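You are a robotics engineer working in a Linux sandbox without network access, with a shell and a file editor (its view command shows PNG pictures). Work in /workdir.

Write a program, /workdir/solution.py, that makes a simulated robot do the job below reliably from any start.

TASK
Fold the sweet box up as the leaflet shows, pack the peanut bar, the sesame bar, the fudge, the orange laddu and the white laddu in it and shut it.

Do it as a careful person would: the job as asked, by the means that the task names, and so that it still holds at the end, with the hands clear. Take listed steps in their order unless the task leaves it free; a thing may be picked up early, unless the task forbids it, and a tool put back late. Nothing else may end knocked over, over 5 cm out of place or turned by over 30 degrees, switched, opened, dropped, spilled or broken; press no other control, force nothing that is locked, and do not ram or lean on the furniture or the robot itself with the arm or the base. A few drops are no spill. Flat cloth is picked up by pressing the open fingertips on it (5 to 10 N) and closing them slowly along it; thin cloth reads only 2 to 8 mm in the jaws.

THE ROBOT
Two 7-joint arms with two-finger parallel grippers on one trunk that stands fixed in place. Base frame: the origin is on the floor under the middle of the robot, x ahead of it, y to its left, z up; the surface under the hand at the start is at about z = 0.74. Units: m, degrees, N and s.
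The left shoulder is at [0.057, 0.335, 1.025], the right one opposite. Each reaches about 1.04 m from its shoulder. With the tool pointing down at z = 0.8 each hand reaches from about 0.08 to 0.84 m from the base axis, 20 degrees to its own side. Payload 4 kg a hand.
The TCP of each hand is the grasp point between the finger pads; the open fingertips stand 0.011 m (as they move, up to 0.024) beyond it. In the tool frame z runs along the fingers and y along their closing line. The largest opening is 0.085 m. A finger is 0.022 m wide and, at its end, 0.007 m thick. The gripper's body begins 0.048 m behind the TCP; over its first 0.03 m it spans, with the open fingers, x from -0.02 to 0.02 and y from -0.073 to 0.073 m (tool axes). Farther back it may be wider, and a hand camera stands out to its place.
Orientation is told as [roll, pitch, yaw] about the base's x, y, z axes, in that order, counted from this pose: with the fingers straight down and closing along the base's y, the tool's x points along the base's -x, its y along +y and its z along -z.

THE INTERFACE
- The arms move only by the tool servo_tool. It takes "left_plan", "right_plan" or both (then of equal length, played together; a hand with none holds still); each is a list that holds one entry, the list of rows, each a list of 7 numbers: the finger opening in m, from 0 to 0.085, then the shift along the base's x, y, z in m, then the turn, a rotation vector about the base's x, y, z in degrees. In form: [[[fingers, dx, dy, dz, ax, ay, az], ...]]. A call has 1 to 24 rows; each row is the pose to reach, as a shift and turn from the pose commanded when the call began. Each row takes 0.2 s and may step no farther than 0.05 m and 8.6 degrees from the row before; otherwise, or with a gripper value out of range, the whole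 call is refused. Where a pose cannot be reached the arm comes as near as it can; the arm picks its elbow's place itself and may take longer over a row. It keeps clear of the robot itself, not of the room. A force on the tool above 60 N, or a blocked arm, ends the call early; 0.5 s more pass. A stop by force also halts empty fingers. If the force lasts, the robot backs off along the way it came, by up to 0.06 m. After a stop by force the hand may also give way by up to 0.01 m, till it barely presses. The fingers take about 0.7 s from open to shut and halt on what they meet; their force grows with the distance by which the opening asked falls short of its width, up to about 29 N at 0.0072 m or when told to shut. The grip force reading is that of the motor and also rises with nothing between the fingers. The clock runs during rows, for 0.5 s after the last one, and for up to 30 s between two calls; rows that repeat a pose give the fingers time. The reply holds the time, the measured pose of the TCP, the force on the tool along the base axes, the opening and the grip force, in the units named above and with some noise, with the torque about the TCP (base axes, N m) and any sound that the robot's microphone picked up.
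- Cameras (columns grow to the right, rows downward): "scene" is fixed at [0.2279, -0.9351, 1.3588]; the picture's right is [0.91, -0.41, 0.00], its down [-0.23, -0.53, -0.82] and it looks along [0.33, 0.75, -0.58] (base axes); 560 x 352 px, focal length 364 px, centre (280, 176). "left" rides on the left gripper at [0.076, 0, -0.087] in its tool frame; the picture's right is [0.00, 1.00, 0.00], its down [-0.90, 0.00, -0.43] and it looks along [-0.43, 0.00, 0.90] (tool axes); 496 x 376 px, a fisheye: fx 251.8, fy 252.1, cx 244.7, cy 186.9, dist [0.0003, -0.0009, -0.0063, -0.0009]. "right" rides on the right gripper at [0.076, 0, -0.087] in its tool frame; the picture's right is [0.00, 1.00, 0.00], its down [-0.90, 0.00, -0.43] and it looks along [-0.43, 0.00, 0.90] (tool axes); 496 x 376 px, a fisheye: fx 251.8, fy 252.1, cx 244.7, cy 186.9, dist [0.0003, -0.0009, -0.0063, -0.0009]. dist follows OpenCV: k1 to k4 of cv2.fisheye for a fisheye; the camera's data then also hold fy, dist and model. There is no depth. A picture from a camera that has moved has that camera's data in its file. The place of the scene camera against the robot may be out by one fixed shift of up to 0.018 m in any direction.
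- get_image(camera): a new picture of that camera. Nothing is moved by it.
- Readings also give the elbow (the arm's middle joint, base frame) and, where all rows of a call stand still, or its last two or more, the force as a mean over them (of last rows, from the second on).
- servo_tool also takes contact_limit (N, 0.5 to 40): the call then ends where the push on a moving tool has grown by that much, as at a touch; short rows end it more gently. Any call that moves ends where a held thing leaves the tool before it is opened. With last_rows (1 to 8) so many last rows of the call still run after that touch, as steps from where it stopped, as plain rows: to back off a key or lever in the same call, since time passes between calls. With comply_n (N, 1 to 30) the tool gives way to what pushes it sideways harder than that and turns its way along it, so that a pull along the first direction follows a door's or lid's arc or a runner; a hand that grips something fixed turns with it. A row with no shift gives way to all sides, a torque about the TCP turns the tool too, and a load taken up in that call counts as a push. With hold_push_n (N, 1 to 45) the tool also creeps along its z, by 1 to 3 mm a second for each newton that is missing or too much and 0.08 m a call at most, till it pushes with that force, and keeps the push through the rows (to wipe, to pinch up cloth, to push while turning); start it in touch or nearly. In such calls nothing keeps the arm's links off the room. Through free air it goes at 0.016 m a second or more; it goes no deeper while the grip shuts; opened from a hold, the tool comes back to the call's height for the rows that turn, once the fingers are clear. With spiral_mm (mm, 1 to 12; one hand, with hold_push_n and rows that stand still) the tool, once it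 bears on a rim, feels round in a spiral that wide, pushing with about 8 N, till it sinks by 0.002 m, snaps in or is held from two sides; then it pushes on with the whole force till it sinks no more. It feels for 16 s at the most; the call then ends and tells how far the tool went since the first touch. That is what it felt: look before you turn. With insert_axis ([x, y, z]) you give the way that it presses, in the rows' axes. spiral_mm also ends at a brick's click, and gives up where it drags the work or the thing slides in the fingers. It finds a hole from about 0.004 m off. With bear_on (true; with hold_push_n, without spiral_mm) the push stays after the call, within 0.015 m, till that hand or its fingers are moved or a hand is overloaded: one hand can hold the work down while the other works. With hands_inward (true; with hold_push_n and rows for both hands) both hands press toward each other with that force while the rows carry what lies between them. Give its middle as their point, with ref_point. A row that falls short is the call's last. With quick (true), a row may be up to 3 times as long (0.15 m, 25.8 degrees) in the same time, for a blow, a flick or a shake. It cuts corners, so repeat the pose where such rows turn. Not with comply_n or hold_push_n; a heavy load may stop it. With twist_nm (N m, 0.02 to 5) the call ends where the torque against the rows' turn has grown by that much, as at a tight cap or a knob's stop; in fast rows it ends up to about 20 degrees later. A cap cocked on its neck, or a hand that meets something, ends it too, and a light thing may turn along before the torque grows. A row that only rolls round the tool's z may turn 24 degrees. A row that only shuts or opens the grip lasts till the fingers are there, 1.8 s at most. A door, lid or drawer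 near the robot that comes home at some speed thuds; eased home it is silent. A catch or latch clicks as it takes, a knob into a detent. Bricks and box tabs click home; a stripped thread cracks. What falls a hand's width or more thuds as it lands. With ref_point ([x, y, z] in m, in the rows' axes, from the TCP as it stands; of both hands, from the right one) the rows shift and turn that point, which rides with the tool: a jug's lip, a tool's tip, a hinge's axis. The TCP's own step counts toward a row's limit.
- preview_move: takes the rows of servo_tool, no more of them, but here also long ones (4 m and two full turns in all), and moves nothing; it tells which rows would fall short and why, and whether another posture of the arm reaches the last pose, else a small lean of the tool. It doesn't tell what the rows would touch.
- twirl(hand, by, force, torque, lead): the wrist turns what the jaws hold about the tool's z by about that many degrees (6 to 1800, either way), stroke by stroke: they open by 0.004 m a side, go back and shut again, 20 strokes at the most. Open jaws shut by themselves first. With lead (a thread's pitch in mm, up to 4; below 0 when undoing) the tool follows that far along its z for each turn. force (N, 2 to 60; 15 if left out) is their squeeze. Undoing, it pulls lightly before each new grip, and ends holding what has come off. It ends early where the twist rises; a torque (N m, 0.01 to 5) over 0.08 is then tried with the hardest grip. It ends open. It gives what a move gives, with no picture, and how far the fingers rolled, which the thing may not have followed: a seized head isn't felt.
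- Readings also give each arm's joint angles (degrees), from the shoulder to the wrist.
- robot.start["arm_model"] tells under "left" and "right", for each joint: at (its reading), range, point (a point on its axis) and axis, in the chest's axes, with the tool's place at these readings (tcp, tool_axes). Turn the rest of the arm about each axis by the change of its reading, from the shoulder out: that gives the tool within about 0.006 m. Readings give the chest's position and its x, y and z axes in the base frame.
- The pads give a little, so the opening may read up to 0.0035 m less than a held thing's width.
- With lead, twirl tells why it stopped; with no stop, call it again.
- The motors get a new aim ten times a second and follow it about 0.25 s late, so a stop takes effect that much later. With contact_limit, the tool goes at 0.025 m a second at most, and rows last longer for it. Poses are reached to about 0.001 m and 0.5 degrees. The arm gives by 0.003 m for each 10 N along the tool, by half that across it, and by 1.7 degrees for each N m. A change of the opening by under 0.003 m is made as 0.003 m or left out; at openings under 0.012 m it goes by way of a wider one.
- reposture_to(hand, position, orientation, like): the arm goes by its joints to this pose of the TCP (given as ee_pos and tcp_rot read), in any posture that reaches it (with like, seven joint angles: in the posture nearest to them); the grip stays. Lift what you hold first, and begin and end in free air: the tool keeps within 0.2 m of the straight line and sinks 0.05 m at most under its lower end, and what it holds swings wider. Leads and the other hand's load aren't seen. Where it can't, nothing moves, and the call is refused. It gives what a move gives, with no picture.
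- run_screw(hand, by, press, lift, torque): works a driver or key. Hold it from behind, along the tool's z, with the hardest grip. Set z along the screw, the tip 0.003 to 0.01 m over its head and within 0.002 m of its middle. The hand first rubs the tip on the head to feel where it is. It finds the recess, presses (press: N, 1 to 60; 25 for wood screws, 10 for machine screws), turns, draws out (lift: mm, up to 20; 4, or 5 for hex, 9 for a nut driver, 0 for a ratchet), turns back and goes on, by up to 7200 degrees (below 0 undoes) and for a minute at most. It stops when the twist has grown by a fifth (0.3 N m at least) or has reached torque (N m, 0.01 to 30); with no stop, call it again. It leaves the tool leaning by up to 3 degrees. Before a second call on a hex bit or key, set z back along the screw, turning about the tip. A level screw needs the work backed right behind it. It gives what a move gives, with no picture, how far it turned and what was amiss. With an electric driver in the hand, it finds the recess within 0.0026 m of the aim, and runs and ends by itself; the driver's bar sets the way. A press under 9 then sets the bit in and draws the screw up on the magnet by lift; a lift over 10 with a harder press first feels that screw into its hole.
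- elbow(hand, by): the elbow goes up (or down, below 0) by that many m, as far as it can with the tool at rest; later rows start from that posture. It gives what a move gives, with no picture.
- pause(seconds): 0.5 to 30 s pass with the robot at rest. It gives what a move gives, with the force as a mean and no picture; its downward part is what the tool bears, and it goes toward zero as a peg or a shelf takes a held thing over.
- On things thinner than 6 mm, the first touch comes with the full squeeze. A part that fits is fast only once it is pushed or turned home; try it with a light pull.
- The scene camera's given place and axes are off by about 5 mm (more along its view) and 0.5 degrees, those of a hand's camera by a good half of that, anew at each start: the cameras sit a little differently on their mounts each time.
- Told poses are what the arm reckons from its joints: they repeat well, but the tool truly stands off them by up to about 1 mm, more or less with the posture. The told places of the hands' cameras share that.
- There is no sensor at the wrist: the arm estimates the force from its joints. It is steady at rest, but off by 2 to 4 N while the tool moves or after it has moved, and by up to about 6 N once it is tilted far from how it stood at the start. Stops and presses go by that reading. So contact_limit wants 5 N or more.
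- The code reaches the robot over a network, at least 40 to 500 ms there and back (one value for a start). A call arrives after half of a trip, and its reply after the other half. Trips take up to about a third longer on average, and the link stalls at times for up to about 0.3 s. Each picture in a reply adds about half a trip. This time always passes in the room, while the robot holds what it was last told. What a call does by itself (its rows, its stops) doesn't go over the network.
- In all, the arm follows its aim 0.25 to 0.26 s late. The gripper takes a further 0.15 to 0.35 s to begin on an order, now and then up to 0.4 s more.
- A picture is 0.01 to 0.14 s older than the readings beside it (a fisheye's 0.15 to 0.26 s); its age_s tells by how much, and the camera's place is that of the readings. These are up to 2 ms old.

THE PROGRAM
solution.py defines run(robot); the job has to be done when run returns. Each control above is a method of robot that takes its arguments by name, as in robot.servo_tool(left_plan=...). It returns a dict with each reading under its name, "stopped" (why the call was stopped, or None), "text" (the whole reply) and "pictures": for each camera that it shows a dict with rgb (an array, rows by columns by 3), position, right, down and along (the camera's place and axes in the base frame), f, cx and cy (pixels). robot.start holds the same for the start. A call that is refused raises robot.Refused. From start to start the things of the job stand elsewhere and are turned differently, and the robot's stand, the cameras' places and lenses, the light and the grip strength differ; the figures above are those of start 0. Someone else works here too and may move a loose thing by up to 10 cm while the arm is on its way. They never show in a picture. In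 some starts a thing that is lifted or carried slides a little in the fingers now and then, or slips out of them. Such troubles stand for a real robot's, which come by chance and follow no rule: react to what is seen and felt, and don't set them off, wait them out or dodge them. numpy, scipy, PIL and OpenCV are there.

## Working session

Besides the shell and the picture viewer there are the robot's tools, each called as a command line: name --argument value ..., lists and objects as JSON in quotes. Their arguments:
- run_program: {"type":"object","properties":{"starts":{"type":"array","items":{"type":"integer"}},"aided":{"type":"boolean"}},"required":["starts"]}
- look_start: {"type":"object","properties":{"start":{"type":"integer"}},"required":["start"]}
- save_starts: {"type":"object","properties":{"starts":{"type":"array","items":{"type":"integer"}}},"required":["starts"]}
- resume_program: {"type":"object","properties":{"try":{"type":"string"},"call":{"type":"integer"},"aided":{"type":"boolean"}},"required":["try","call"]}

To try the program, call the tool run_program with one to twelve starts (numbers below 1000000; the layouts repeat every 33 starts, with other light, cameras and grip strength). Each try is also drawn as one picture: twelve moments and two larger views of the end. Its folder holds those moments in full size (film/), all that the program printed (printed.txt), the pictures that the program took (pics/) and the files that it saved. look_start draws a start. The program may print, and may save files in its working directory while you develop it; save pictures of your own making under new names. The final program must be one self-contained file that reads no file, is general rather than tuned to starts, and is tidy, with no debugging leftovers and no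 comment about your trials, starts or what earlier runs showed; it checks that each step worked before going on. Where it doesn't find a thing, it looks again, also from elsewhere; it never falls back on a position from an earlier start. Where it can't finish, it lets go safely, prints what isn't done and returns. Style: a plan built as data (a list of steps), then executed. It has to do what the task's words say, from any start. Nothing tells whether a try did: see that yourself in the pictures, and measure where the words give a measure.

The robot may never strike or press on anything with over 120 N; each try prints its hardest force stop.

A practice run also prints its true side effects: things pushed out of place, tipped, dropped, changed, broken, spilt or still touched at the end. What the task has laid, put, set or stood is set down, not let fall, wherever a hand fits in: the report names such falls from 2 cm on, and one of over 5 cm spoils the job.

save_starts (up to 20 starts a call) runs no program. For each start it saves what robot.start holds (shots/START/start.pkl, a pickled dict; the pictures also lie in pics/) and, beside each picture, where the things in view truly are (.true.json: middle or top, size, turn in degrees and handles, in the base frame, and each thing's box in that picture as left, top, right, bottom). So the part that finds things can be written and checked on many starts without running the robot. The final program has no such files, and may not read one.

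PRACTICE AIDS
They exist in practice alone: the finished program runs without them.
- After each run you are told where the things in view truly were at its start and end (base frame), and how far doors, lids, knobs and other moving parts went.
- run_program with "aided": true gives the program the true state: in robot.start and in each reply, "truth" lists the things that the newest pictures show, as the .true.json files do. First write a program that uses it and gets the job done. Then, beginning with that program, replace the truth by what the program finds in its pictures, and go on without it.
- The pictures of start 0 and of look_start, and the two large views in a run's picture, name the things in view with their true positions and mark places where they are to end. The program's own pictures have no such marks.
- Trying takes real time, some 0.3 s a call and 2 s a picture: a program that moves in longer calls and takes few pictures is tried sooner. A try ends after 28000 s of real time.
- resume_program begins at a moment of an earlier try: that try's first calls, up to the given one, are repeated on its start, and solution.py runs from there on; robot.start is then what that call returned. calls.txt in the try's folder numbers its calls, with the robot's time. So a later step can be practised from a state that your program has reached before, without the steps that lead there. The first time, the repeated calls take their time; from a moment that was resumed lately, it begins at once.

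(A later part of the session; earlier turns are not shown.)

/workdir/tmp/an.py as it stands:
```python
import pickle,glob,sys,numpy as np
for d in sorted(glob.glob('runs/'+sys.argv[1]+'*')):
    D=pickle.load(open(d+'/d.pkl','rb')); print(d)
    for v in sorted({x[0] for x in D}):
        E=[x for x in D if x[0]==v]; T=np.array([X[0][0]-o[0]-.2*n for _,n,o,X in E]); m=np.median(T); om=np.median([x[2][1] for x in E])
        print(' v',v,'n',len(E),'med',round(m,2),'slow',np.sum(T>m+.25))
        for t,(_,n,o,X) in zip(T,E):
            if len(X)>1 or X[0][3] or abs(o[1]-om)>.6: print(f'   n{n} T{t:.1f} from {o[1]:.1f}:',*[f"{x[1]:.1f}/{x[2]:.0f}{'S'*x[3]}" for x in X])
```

run_program --starts '[19,0]' --aided true

```text
start 19: the program ran to its end; ended at 279 s after 224 calls; force stops 0; side effects: none; picture: runs/052_start19/film.png
truly, at the start (base frame, m): sweet box middle [0.613, -0.16, 0.741], turned 179.0 degrees; peanut bar middle [0.688, 0.139, 0.75], turned -86.0 degrees; sweet box inside top [0.613, -0.162, 0.743], turned 179.0 degrees; sesame bar middle [0.655, 0.297, 0.75], turned -92.0 degrees; fudge middle [0.493, 0.278, 0.751], turned 94.0 degrees; orange laddu middle [0.519, 0.138, 0.756], turned 178.0 degrees; white laddu middle [0.795, 0.105, 0.756], turned 117.0 degrees; sweet box right side middle [0.496, -0.158, 0.741], turned to 0.0 degrees (shut 90.0, open 0.0); sweet box right front ear middle [0.498, -0.036, 0.741], turned to -0.0 degrees (shut 90.0, open 0.0); sweet box right back ear middle [0.495, -0.28, 0.741], turned to 0.0 degrees (shut 90.0, open 0.0); sweet box front wall middle [0.615, -0.038, 0.741], turned to -0.0 degrees (shut 90.0, open 0.0); sweet box wall top middle [0.615, -0.009, 0.741], turned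 to -0.0 degrees (shut 90.0, open 0.0); sweet box inner wall middle [0.616, 0.02, 0.741], turned to 0.0 degrees (shut 90.0, open 0.0); sweet box back wall middle [0.612, -0.282, 0.741], turned to -0.0 degrees (shut 90.0, open 0.0); sweet box left side middle [0.73, -0.162, 0.741], turned to 0.0 degrees (shut 90.0, open 0.0); sweet box left front ear middle [0.732, -0.039, 0.741], turned to -0.0 degrees (shut 90.0, open 0.0)
truly, at the end (base frame, m): sweet box middle [0.613, -0.16, 0.741], turned 179.0 degrees; peanut bar middle [0.688, 0.139, 0.75], turned -86.0 degrees; sweet box inside top [0.613, -0.162, 0.743], turned 179.0 degrees; sesame bar middle [0.655, 0.297, 0.75], turned -92.0 degrees; fudge middle [0.493, 0.278, 0.751], turned 94.0 degrees; orange laddu middle [0.519, 0.138, 0.756], turned 178.0 degrees; white laddu middle [0.795, 0.105, 0.756], turned 117.0 degrees; sweet box right side middle [0.496, -0.158, 0.741], turned to 0.0 degrees (shut 90.0, open 0.0); sweet box right front ear middle [0.498, -0.036, 0.741], turned to -0.0 degrees (shut 90.0, open 0.0); sweet box right back ear middle [0.495, -0.28, 0.741], turned to 0.0 degrees (shut 90.0, open 0.0); sweet box front wall middle [0.615, -0.038, 0.741], turned to -0.0 degrees (shut 90.0, open 0.0); sweet box wall top middle [0.615, -0.009, 0.741], turned to -0.0 degrees (shut 90.0, open 0.0); sweet box inner wall middle [0.616, 0.02, 0.741], turned to 0.0 degrees (shut 90.0, open 0.0); sweet box back wall middle [0.612, -0.282, 0.741], turned to -0.0 degrees (shut 90.0, open 0.0); sweet box left side middle [0.73, -0.162, 0.741], turned to 0.0 degrees (shut 90.0, open 0.0); sweet box left front ear middle [0.732, -0.039, 0.741], turned to -0.0 degrees (shut 90.0, open 0.0)
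truly, parts that move: sweet box right side turns from 90 (shut) to 0 (open) degrees: 0 at the start, 0 to 0 on the way, 0 at the end; sweet box right front ear turns from 90 (shut) to 0 (open) degrees: -0 at the start, -0 to -0 on the way, -0 at the end; sweet box right back ear turns from 90 (shut) to 0 (open) degrees: 0 at the start, 0 to 0 on the way, 0 at the end; sweet box front wall turns from 90 (shut) to 0 (open) degrees: -0 at the start, -0 to -0 on the way, -0 at the end; sweet box wall top turns from 90 (shut) to 0 (open) degrees: -0 at the start, -0 to -0 on the way, -0 at the end; sweet box inner wall turns from 90 (shut) to 0 (open) degrees: 0 at the start, 0 to 0 on the way, 0 at the end; sweet box back wall turns from 90 (shut) to 0 (open) degrees: -0 at the start, -0 to -0 on the way, -0 at the end; sweet box left side turns from 90 (shut) to 0 (open) degrees: 0 at the start, 0 to 0 on the way, 0 at the end

start 0: the program ran to its end; ended at 289 s after 224 calls; force stops 0; side effects: none; picture: runs/052_start0/film.png
truly, at the start (base frame, m): sweet box middle [0.576, -0.261, 0.741], turned -168.0 degrees; peanut bar middle [0.748, 0.195, 0.75], turned -121.0 degrees; sweet box inside top [0.576, -0.262, 0.743], turned -168.0 degrees; sesame bar middle [0.549, 0.277, 0.75], turned 161.0 degrees; fudge middle [0.521, 0.137, 0.751], turned 123.0 degrees; orange laddu middle [0.523, 0.026, 0.756], turned -5.0 degrees; white laddu middle [0.687, 0.113, 0.756], turned 163.0 degrees; sweet box front wall middle [0.551, -0.141, 0.741], turned to -0.0 degrees (shut 90.0, open 0.0); sweet box right front ear middle [0.437, -0.165, 0.741], turned to -0.0 degrees (shut 90.0, open 0.0); sweet box wall top middle [0.545, -0.113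, 0.741], turned to -0.0 degrees (shut 90.0, open 0.0); sweet box right side middle [0.461, -0.285, 0.741], turned to 0.0 degrees (shut 90.0, open 0.0); sweet box inner wall middle [0.539, -0.085, 0.741], turned to 0.0 degrees (shut 90.0, open 0.0); sweet box left front ear middle [0.666, -0.117, 0.741], turned to -0.0 degrees (shut 90.0, open 0.0); sweet box left side middle [0.691, -0.237, 0.741], turned to 0.0 degrees (shut 90.0, open 0.0); sweet box back wall middle [0.601, -0.38, 0.741], turned to -0.0 degrees (shut 90.0, open 0.0); sweet box right back ear middle [0.486, -0.404, 0.741], turned to 0.0 degrees (shut 90.0, open 0.0)
truly, at the end (base frame, m): sweet box middle [0.576, -0.261, 0.741], turned -168.0 degrees; peanut bar middle [0.748, 0.195, 0.75], turned -121.0 degrees; sweet box inside top [0.576, -0.262, 0.743], turned -168.0 degrees; sesame bar middle [0.549, 0.277, 0.75], turned 161.0 degrees; fudge middle [0.521, 0.137, 0.751], turned 123.0 degrees; orange laddu middle [0.523, 0.026, 0.756], turned -5.0 degrees; white laddu middle [0.687, 0.113, 0.756], turned 163.0 degrees; sweet box front wall middle [0.551, -0.141, 0.741], turned to -0.0 degrees (shut 90.0, open 0.0); sweet box right front ear middle [0.437, -0.165, 0.741], turned to -0.0 degrees (shut 90.0, open 0.0); sweet box wall top middle [0.545, -0.113, 0.741], turned to -0.0 degrees (shut 90.0, open 0.0); sweet box right side middle [0.461, -0.285, 0.741], turned to 0.0 degrees (shut 90.0, open 0.0); sweet box inner wall middle [0.539, -0.085, 0.741], turned to 0.0 degrees (shut 90.0, open 0.0); sweet box left front ear middle [0.666, -0.117, 0.741], turned to -0.0 degrees (shut 90.0, open 0.0); sweet box left side middle [0.691, -0.237, 0.741], turned to 0.0 degrees (shut 90.0, open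 0.0); sweet box back wall middle [0.601, -0.38, 0.741], turned to -0.0 degrees (shut 90.0, open 0.0); sweet box right back ear middle [0.486, -0.404, 0.741], turned to 0.0 degrees (shut 90.0, open 0.0)
truly, parts that move: sweet box front wall turns from 90 (shut) to 0 (open) degrees: -0 at the start, -0 to -0 on the way, -0 at the end; sweet box right front ear turns from 90 (shut) to 0 (open) degrees: -0 at the start, -0 to -0 on the way, -0 at the end; sweet box wall top turns from 90 (shut) to 0 (open) degrees: -0 at the start, -0 to -0 on the way, -0 at the end; sweet box right side turns from 90 (shut) to 0 (open) degrees: 0 at the start, 0 to 0 on the way, 0 at the end; sweet box inner wall turns from 90 (shut) to 0 (open) degrees: 0 at the start, 0 to 0 on the way, 0 at the end; sweet box left front ear turns from 90 (shut) to 0 (open) degrees: -0 at the start, -0 to -0 on the way, -0 at the end; sweet box left side turns from 90 (shut) to 0 (open) degrees: 0 at the start, 0 to 0 on the way, 0 at the end; sweet box back wall turns from 90 (shut) to 0 (open) degrees: -0 at the start, -0 to -0 on the way, -0 at the end
```

```bash
cd /workdir && python3 tmp/an.py 052
```

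```text
runs/052_start0
 v 0 n 28 med 1.0 slow 1
 v 1 n 28 med 1.0 slow 1
 v 2 n 28 med 0.9 slow 0
 v 3 n 28 med 0.8 slow 10
runs/052_start19
 v 0 n 28 med 1.0 slow 2
 v 1 n 28 med 0.9 slow 1
 v 2 n 28 med 0.9 slow 0
 v 3 n 28 med 0.6 slow 13
```

```bash
cd /workdir && wc -l src/*.py && ls
```

```text
  210 src/a_arms.py
  324 src/b_box.py
  121 src/c_sweets.py
  156 src/d_paths.py
   95 src/dev.py
  293 src/e_job.py
  291 src/f_pack.py
 1490 total
__pycache__
base.py
box.py
core.py
dry.py
e1.py
e2.py
e3.py
e_close.py
ed.py
h1.py
lay.py
lg
lib0.py
mk.py
mk.sh
pics
runs
shots
show.py
solution.py
src
start0
t_fit.py
t_scan.py
t_sw.py
t_vis.py
tmp
```

```bash
cd /workdir && cat src/a_arms.py src/f_pack.py
```

```text
"""Folds the sweet box, packs the five sweets in it and shuts it.

Lengths are in mm and angles in degrees. The table frame is the robot's base
frame with z = 0 on the table top. The box frame has its origin under the
middle of the box's floor, y toward the front wall and the lid at -y.

A hand pose is (x, y, z, yaw, lean x, lean y, opening): the point between the
fingertips, the turn about the tool, and the way that the wrist leans.
"""
import itertools
import re
from collections import namedtuple

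import cv2
import numpy as np
from scipy.optimize import least_squares
from scipy.spatial.transform import Rotation


class Trouble(Exception):
    """A step did not come off."""


def require(condition, complaint):
    if not condition:
        raise Trouble(complaint)


def sin(angle):
    return np.sin(np.radians(angle))


def cos(angle):
    return np.cos(np.radians(angle))


def heading(angle):
    return np.array([cos(angle), sin(angle)])


def wrap(angle, period=360):
    return (angle + period / 2) % period - period / 2


def turned(points, angle):
    return np.asarray(points, float) @ np.array([heading(angle), heading(angle + 90)])


def rotation(vector):
    return cv2.Rodrigues(np.radians(np.asarray(vector, float)))[0]


def sweep(first, last, step):
    return np.linspace(first, last, int(np.ceil(abs(last - first) / step)) + 1)


# ---------------------------------------------------------------- the arms

HANDS = ("left", "right")
TABLE_ORIGIN = np.array([0.0, 0.0, 740.0])
SHOULDER = {"left": np.array([60.0, 330.0, 285.0]), "right": np.array([60.0, -330.0, 285.0])}
WRIST_TO_TCP = 310.0
WRIST_RANGE = (260.0, 718.0)
ELBOW_OUT = [-30, 36, -66, 84, 33, 80, 144]
TOOL_DOWN = np.diag([-1.0, 1.0, -1.0])
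OPEN = 85.0
FINGER_HALF_WIDTH = 11.0
FINGER_THICKNESS = 6.5
ROW_SHIFT, ROW_TURN, ROWS_PER_CALL = 46.0, 8.3, 24
MOST_GIVE = 24.0


def pose(x, y, z, yaw=0, lean=(0, 0), opening=0):
    return np.array([x, y, z, yaw, *lean, opening], float)


def shifted(q, x=0, y=0, z=0, opening=None):
    return np.r_[q[:3] + (x, y, z), q[3:6], q[6] if opening is None else opening]


def at_height(q, z):
    return shifted(q, z=z - q[2])


def tool_axes(q):
    return rotation((-q[5], q[4], 0)) @ rotation((0, 0, q[3])) @ TOOL_DOWN


def attitude(turn, about):
    """The yaw (near `about`) and the lean of a tool that is turned so from pointing down."""
    up = turn[:, 2]
    lean = up[:2] / max(np.hypot(*up[:2]), 1e-9) * np.degrees(np.arccos(min(up[2], 1)))
    level = rotation((lean[1], -lean[0], 0)) @ turn
    return about + wrap(np.degrees(np.arctan2(level[1, 0], level[0, 0])) - about), lean


def tip_length(opening):
    """How far the fingertips stand beyond the TCP; they swing on links."""
    return np.sqrt(57.5 ** 2 - (opening / 2 - 5.7) ** 2) - 33


def tcp_of(q):
    return q[:3] - tool_axes(q)[:, 2] * tip_length(q[6])


def stretch(hand, q):
    """The distance from the shoulder to the wrist."""
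    return np.linalg.norm(tcp_of(q) - WRIST_TO_TCP * tool_axes(q)[:, 2] - SHOULDER[hand])


def reaches(hand, *poses):
    return all(WRIST_RANGE[0] < stretch(hand, q) < WRIST_RANGE[1] for q in poses)


def wrist_turns(hand, q):
    """Whether the last joint has this yaw well within its range."""
    x, y = q[:2] - SHOULDER[hand][:2]
    return abs(abs(q[3] - np.degrees(np.arctan2(y, x))) - 155) < 147


def hand_balls(q):
    """Balls that cover the fingers, the camera and the wrist: their centres and radii."""
    half = q[6] / 2
    balls = [(0, 0, back, radius) for back, radius in ((100, 38), (140, 45), (190, 47), (240, 47), (290, 50), (335, 60))]
    for x, y, back, radius in ((0, half + 3, 8, 12), (0, half + 3, 28, 12), (0, half + 16, 52, 16),
                               (0, 30 + 0.66 * half, 75, 18), (0, 45, 100, 20), (80, 25, 115, 28)):
        balls += [(x, y, back, radius), (x, -y, back, radius)]
    balls = np.array(balls)
    return balls[:, :3] * (1, 1, -1) @ tool_axes(q).T + q[:3], balls[:, 3]


def gap_between(left, right):
    (a, a_radii), (b, b_radii) = hand_balls(left), hand_balls(right)
    return np.min(np.linalg.norm(a[:, None] - b, axis=2) - a_radii[:, None] - b_radii)


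class Arms:
    """Moves the hands through poses of the table frame."""

    def __init__(self, robot):
        self.robot = robot
        self.reading = robot.start
        self.aim = {hand: self.measured(hand) for hand in HANDS}
        self.clicks = 0

    def get_ready(self):
        """Brings both arms into a posture that leaves their joints room for the whole job."""
        for hand, y in zip(HANDS, (0.25, -0.25)):
            if np.max(np.abs(np.subtract(self.reading[hand + "_joint angles"], ELBOW_OUT))) > 65:
                self.reading = self.robot.reposture_to(hand=hand, position=[0.5, y, 1.02],
                                                       orientation=[0, 0, 0], like=ELBOW_OUT)
                self.aim[hand] = self.measured(hand)

    def measured(self, hand, opening=None):
        reading = self.reading
        if opening is None:
            opening = min(OPEN, 1000 * reading[hand + "_width"])
        turn = Rotation.from_euler("xyz", reading[hand + "_tcp_rot"], degrees=True).as_matrix()
        about = (reading[hand + "_joint angles"][6] - 135) * (1 if hand == "right" else -1)
        tcp = 1000 * np.array(reading[hand + "_ee_pos"]) - TABLE_ORIGIN
        return pose(*(tcp - turn[:, 2] * tip_length(opening)), *attitude(turn, about), opening)

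    def force(self, hand):
        return np.array(self.reading[hand + "_contact_force"])

    def grip_force(self, hand):
        return self.reading[hand + "_gripper_force"]

    def rows(self, paths, step):
        """Cuts the paths, which are played side by side, into rows short enough."""
        rows = [{hand: self.aim[hand] for hand in paths}]
        for i in range(max(map(len, paths.values()))):
            legs = {hand: (rows[-1][hand], path[min(i, len(path) - 1)]) for hand, path in paths.items()}
            count = max(max(np.linalg.norm((b - a)[:3]) / step,
                            np.linalg.norm(tcp_of(b) - tcp_of(a)) / ROW_SHIFT,
                            (abs(b[3] - a[3]) + np.linalg.norm((b - a)[4:6])) / ROW_TURN)
                        for a, b in legs.values())
            count = max(1, int(np.ceil(count - 1e-6)))
            rows += [{hand: a + (b - a) * (k + 1) / count for hand, (a, b) in legs.items()}
                     for k in range(count)]
        return rows[1:]

    def move(self, paths, step=42, carrying=False, **options):
        """Plays the paths, at most `step` a row. Returns why it was stopped, or None."""
        rows = self.rows(paths, step)
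        while rows:
            batch, before = rows[:ROWS_PER_CALL], dict(self.aim)
            plans = {hand + "_plan": [[self.servo_row(hand, row[hand]) for row in batch]] for hand in batch[0]}
            self.reading = self.robot.servo_tool(**plans, **options)
            self.aim.update(batch[-1])
            text, stopped = self.reading["text"], self.reading["stopped"]
            self.clicks += sum(line.count("click") for line in text.splitlines() if "heard" in line)
            if not stopped and "out of reach" not in text:
                rows = rows[ROWS_PER_CALL:]
                continue
            for hand in HANDS if stopped else paths:
                self.aim[hand] = self.measured(hand, self.aim[hand][6])
            row = re.search(r"stopped in row (\d+)", text)
            if carrying or "left the tool" not in text:
                return str(stopped or "out of reach")
            # Card that gives way between the fingers counts as a lost load: take up both aims again.
            rows = [{**before, **rest} for rest in rows[min(int(row[1]) if row else len(batch), len(rows) - 1):]]
        return None

    def servo_row(self, hand, q):
        start = self.aim[hand]
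        turn = Rotation.from_matrix(tool_axes(q) @ tool_axes(start).T).as_rotvec(degrees=True)
        return np.r_[np.clip(q[6], 0, OPEN) / 1000, (tcp_of(q) - tcp_of(start)) / 1000, turn].tolist()


class Job(Folder):
    """The steps that survey the table, lay the work out and pack the sweets."""

    def __init__(self, robot):
        super().__init__(robot)
        self.sweets = {}
        self.packed = []
        self.bare = None

    def calibrate(self):
        """Finds the blank, and takes both cameras' errors from views of it from all round."""
        self.arms.get_ready()
        pictures = {hand: [self.picture(hand)] for hand in HANDS}

        def views():
            self.gain = {hand: colour_gain(hand, pictures[hand]) for hand in HANDS}
            return [View(hand, picture, self.gain[hand], self.errors[hand])
                    for hand in HANDS for picture in pictures[hand]]

        self.box.search(views())
        spots = {}
        for hand, y in (("left", 130), ("right", -220)):
            away = self.box.to_table(pose(0, y, 0))[:2] - SHOULDER[hand][:2]
            spots[hand] = SHOULDER[hand][:2] + away * min(1, 650 / np.linalg.norm(away))
        spots["right"][1] = min(spots["right"][1], spots["left"][1] - 300)
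        for yaw, z in ((0, 90), (90, 210), (180, 80)):
            self.travel(z, left=pose(*spots["left"], z, yaw, opening=OPEN),
                        right=pose(*spots["right"], z, -yaw, opening=OPEN))
            for hand in HANDS:
                pictures[hand].append(self.picture(hand))
        seen = views()
        self.box.search(seen)
        self.box.fit(seen, (25, 12), {})
        _, share = self.box.fit(seen, (10, 6, 3, 2), {}, self.errors)
        require(share > 0.6, "the blank isn't to be seen")

    def find_sweets(self):
        """Looks the table over until all sweets that aren't packed are found. Returns the views."""
        wanted = [name for name in SWEETS if name not in self.packed]
        views, found = [], []
        for x, y in ((540, 190), (730, 190), (540, 20), (560, 350), (780, 320), (700, 0), (450, 150)):
            self.travel(left=eye_over(x, y, 340, 180))
            views.append(self.view("left"))
            found += [seen for name in wanted for seen in sightings(views[-1], name, (x + 60, y), 270)
                      if seen[2][0] > self.table_edge and not self.is_packed_sweet(seen[2])]
            self.sweets = sort_out(found)
            if len(views) > 1 and len(self.sweets) == len(wanted):
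                return views
        raise Trouble("not found: " + ", ".join(name for name in wanted if name not in self.sweets))

    def is_packed_sweet(self, place):
        spot = tuple(self.box.local(place[:2]))
        return any(cv2.pointPolygonTest(np.float32(footprint(name, np.array(SWEETS[name].slot))), spot, True) > -8
                   for name in self.packed)

    def survey(self):
        """Finds the table's near edge, the sweets and the bare wood between them."""
        self.travel(left=eye_over(540, 190, 340, 180), right=eye_over(420, -300, 340, -180))
        views = [self.view(hand) for hand in HANDS]

        def seen(layer):
            return np.max([sample(layer(view) * view.clear, view.project(grid(MAP_XS, MAP_YS, 0)))
                           for view in views], axis=0) > 0.5

        wood = seen(lambda view: view.wood)
        other = seen(lambda view: 1 - view.card) & ~wood
        balance = (other.astype(int) - wood)[MAP_XS < 620][:, MAP_YS < 350].sum(axis=1)
        self.table_edge = MAP_XS[np.argmax(np.cumsum(balance))]
        views += self.find_sweets()
        self.bare = cv2.medianBlur(seen(lambda view: view.wood).astype(np.uint8), 5)
        x = min(self.table_edge + 108, 585)
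        rightmost = SHOULDER["left"][1] - 60 - np.sqrt(712 ** 2 - (x - SHOULDER["left"][0]) ** 2)
        places = [np.array([x, y, 0]) for y in sweep(-200, rightmost, 10)]
        self.work_place = min(places, key=lambda place: len(self.in_the_way(place)))

    def way_to(self, goal):
        """The blank's places as it slides to the goal, turning about its middle."""
        middle = np.array([0, -80])
        start, end = (np.r_[placed(middle, place), place[2]] for place in (self.box.place, goal))
        count = int(np.max(np.abs(end - start) / (18, 18, 4))) + 2
        return [np.r_[placed(-middle, place), place[2]] for place in np.linspace(start, end, count)]

    def distance_to_work(self, goal):
        """A map of the distance to where the blank will slide and be folded."""
        free = np.ones(self.bare.shape, np.uint8)
        blank = [panel.outline for panel in PANELS.values()]
        finger = rectangle(22, 22) + (EDGES["front wall"].offset, 218)
        for outlines, place, margin in [(blank, place, 1) for place in self.way_to(goal)[1:]] + [(blank + [finger], goal, 10)]:
            for outline in outlines:
                corners = np.int32(np.round((placed(outline, place) - (MAP_XS[0], MAP_YS[0]))[:, ::-1] / 4))
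                cv2.fillPoly(free, [corners], 0)
                cv2.polylines(free, [corners], True, 0, margin)
        return 4 * cv2.distanceTransform(free, cv2.DIST_L2, 5)

    def in_the_way(self, goal):
        distance = self.distance_to_work(goal)
        return [name for name, place in self.sweets.items() if np.min(sample(
            distance, (top_points(name, place)[None, :, 1::-1] - (MAP_YS[0], MAP_XS[0])) / 4, 99)) < 1]

    def free_spots(self, name, allowed):
        """Spots of bare table for a sweet, the nearest first."""
        radius = np.linalg.norm(footprint(name, np.zeros(3)), axis=1).max()
        spots = grid(MAP_XS, MAP_YS, 0)[..., :2]
        room = np.minimum(4 * cv2.distanceTransform(self.bare, cv2.DIST_L2, 5), allowed)
        for other, place in self.sweets.items():
            if other != name:
                room = np.minimum(room, np.linalg.norm(spots - place[:2], axis=2) - SWEETS[other].length / 2)
        room[np.linalg.norm(spots - SHOULDER["left"][:2], axis=2) > 690] = 0
        cost = np.linalg.norm(spots - self.sweets[name][:2], axis=2) + 8 * np.maximum(radius + 30 - room, 0)
        usable = room > radius + 8
        require(usable.any(), f"there is no room for the {name}")
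        return spots[usable][np.argsort(cost[usable])]

    def set_aside(self, name, allowed):
        self.find_again(name)
        spot = self.free_spots(name, allowed)[0]
        radial = np.degrees(np.arctan2(*(spot - SHOULDER["left"][:2])[::-1]))
        grasp = self.choose_grasp(name, [np.r_[spot, radial + turn] for turn in (0, 45, 90, 135)], 0)
        require(grasp, f"the fingers don't get at the {name}")
        self.carry(name, grasp, 42)

    def make_room(self):
        for _ in SWEETS:
            for name in self.in_the_way(self.work_place)[:1]:
                self.set_aside(name, self.distance_to_work(self.work_place))

    def lay_straight(self):
        """Slides the blank to the work place under both hands' fingertips, which slip a little."""
        for attempt in range(6):
            presses = {"left": pose(0, 60, 9, 112, (-12, 30)), "right": pose(0, -230, 3, -225)}
            for q in presses.values():
                q[0] = np.clip(self.table_edge + 45 - self.box.to_table(q)[0], 0, 70)
            self.over(**{hand: at_height(q, TRAVEL_Z) for hand, q in presses.items()})
            views = [self.view(hand) for hand in HANDS]
            if attempt:
                self.box.search(views)
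            require(self.fits(views, {}), "the blank isn't where it was")
            if np.all(np.abs(self.box.place - self.work_place) < (13, 12, 4.5)):
                return
            self.go(**{hand: [shifted(q, z=8)] for hand, q in presses.items()})
            self.go(6, **{hand: [shifted(q, z=-6)] for hand, q in presses.items()})
            paths, overturn = {}, (0, 0, 0.15 * (self.work_place - self.box.place)[2])
            for hand, q in presses.items():
                path = [Box(place).to_table(shifted(q, z=-6)) for place in self.way_to(self.work_place + overturn)]
                way = (path[-1] - path[0])[:2]
                slip = way * (0.08 + 4 / max(np.linalg.norm(way), 4))
                paths[hand] = [shifted(q, *(slip * k / (len(path) - 1))) for k, q in enumerate(path)]
            self.move(**paths)
            self.box.place = self.work_place.copy()
        raise Trouble("the blank doesn't slide into place")

    def draw_near(self):
        """Takes the tray by its front wall and draws it toward the sweets, where both hands reach the lid."""
        self.over(left=astride_front(93.3, 75, 35))
        self.look(*HANDS)
        tops = np.concatenate([top_points(name, place) for name, place in self.sweets.items()])
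        ahead = tops[np.abs(tops[:, 0] - self.work_place[0]) < 115, 1]
        self.go(25, left=[astride_front(93.3, 25, 35)] + [astride_front(93.3, 25, 7)] * 4)
        require(7.5 < self.tip("left")[6] < 12, "the front wall isn't between the fingers")
        self.box.place = np.array([min(self.work_place[0], self.table_edge + 95), np.min(ahead - 140, initial=-100), 0])
        self.go(15, left=[astride_front(93.3, 25, 7)])
        self.go(25, left=[astride_front(93.3, 25, 35)] * 3 + [astride_front(93.3, TRAVEL_Z, 35)] * 2)
        self.look(*HANDS)

    def find_again(self, name):
        """Looks at a sweet from close above, following it if it has been moved."""
        for _ in range(4):
            last = self.sweets[name]
            away = last[:2] - SHOULDER["left"][:2]
            yaw = 180 + np.degrees(np.arctan2(away[1], away[0]))
            eyes = [eye_over(*(last[:2] + short * heading(yaw)), 200, yaw, tilt)
                    for short, tilt in ((-25, 10), (0, 25), (20, 35), (50, 45), (120, 45))]
            self.travel(left=next((q for q in eyes if reaches("left", q)), eyes[-1]))
            others = [(1.0, other, place) for other, place in self.sweets.items() if other != name]
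            found = [seen for seen in sightings(self.view("left"), name, last, 130) if not self.is_packed_sweet(seen[2])]
            place = sort_out(others + found).get(name)
            if place is None:
                self.find_sweets()
                continue
            self.sweets[name] = place
            if np.linalg.norm((place - last)[:2]) < 25:
                return
        raise Trouble(f"the {name} isn't to be seen")

    def choose_grasp(self, name, goals, floor):
        """The best poses in which the left hand takes a sweet and sets it down at one of the goals."""
        sweet, place = SWEETS[name], self.sweets[name]
        obstacles = np.concatenate(
            [self.box.folded(RIM_PANEL, np.c_[RIM_POINT, np.full(len(RIM_POINT), CARD)])]
            + [top_points(other, at) for other, at in self.sweets.items() if other != name])
        toward = SHOULDER["left"][:2] - place[:2]
        low = 10 if sweet.shape == "ball" else 6
        options = []
        for turn, tilt, sway, spare in itertools.product(
                range(0, 360, SYMMETRY[sweet.shape]), sweep(-45, 45, 15), (0, 10), (20, 10)):
            yaw, z = (place[2] + 90 + turn + 15) % 360 - 15, low + FINGER_HALF_WIDTH * abs(sin(tilt))
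            across = heading(yaw + 90) * np.sign(toward @ heading(yaw + 90))
            pick = pose(*place[:2], z + sway / 4, yaw, tilt * heading(yaw) + sway * across, sweet.width + spare)
            if not (wrist_turns("left", pick) and reaches("left", pick, shifted(pick, z=70))):
                continue
            room = min(room_around(pick, obstacles), 12)
            for goal, flip in itertools.product(goals, (90, 270)):
                end = (goal[2] + flip + 15) % 360 - 15
                put = pose(*goal[:2], pick[2] + floor, end, tilt * heading(end), sweet.width + 7)
                if room > 3 and wrist_turns("left", put) and reaches("left", put, shifted(put, z=70)):
                    cost = (abs(tilt) + 5 * sway - spare - 6 * room
                            + 0.08 * (abs(yaw - self.arms.aim["left"][3]) + abs(end - yaw)))
                    options.append((cost, Grasp(pick, put, goal)))
        options.sort(key=lambda option: option[0])
        return next((grasp for _, grasp in options if room_around(grasp.put, obstacles) > 3), None)

    def carry(self, name, grasp, lift):
        """Picks a sweet up, carries it low and sets it down."""
        pick, put, goal = grasp
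        width = SWEETS[name].width
        grip = width - 3.3
        self.travel(left=shifted(pick, z=36))
        require(not self.arms.move({"left": [pick]}, 12, contact_limit=8), f"the fingers came down on the {name}")
        self.move(left=[shifted(pick, opening=grip)] * 3)
        require(self.arms.grip_force("left") > 1.5, f"the {name} isn't between the fingers")
        path = [shifted(q, z=z, opening=grip) for q, z in ((pick, lift), (put, lift), (put, 36))]
        require(not self.arms.move({"left": path}, 35, carrying=True), f"the {name} slipped out")
        self.arms.move({"left": [shifted(put, z=0.5, opening=grip)]}, 12, carrying=True, contact_limit=8)
        down = shifted(self.arms.aim["left"], opening=put[6])
        self.move(25, left=[down] * 3 + [at_height(down, TRAVEL_Z)])
        self.sweets[name] = goal

    def pack(self, name):
        """Lays a sweet in its place in the box; one that lies awkwardly is first set down nearer."""
        self.over(left=eye_over(10, 40, 200, 160, 15))
        self.look(*HANDS)
        x, y, yaw = SWEETS[name].slot
        goals = [np.r_[placed(np.array([x, y]), self.box.place), yaw + self.box.place[2]]]
        self.find_again(name)
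        grasp = self.choose_grasp(name, goals, CARD)
        if not grasp:
            self.set_aside(name, self.distance_to_work(self.box.place) + 60)
            self.find_again(name)
            grasp = self.choose_grasp(name, goals, CARD)
        require(grasp, f"the fingers don't get at the {name}")
        self.carry(name, grasp, 64)
        self.packed.append(name)
        del self.sweets[name]


Step = namedtuple("Step", "what action arguments", defaults=[()])
PLAN = [
    Step("find the blank", Job.calibrate),
    Step("find the sweets", Job.survey),
    Step("clear the work place", Job.make_room),
    Step("lay the blank straight", Job.lay_straight),
    Step("fold the near side up", Job.raise_panel, ("near side", 160, 78)),
    Step("fold the far side up", Job.raise_panel, ("far side", 160, 78)),
    Step("turn the near front ear in", Job.turn_ear, ("near front ear", RIGHT_ON_FLOOR, 180, (0, 10), 135, 50)),
    Step("turn the far front ear in", Job.turn_ear, ("far front ear", RIGHT_ON_FLOOR, 180, (-9, 12), 135, 50)),
    Step("fold the front wall up", Job.raise_front),
    Step("roll the inner wall in", Job.roll_in),
    Step("turn the near back ear in", Job.turn_ear, ("near back ear", LEFT_ON_FLOOR, -180, (0, -10), 180, 82)),
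    Step("turn the far back ear in", Job.turn_ear, ("far back ear", LEFT_ON_FLOOR, -180, (0, -10), 180, 82)),
    Step("draw the tray nearer", Job.draw_near),
    Step("crease the near wing", Job.raise_panel, ("near wing", 172, 80)),
    Step("crease the far wing", Job.raise_panel, ("far wing", 172, 80)),
    Step("crease the flap", Job.raise_panel, ("flap", 108, 38)),
    Step("fold the back wall up", Job.raise_back),
    *(Step("pack the " + name, Job.pack, (name,)) for name in SWEETS),
    Step("shut the lid", Job.shut_lid),
]
ATTEMPTS = 4


def carry_out(job, step):
    """Tries a step until its checks pass, letting go and looking anew in between."""
    for attempt in range(ATTEMPTS):
        try:
            if attempt and job.gain:
                job.find_box()
            step.action(job, *step.arguments)
            return True
        except (Trouble, job.robot.Refused) as trouble:
            print(f"{step.what}: {trouble}")
            job.let_go()
    return False


def run(robot):
    job = Job(robot)
    for number, step in enumerate(PLAN):
        if not carry_out(job, step):
            print("Not done: " + "; ".join(rest.what for rest in PLAN[number:]))
            return
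    print("The box is folded, packed and shut.")
```

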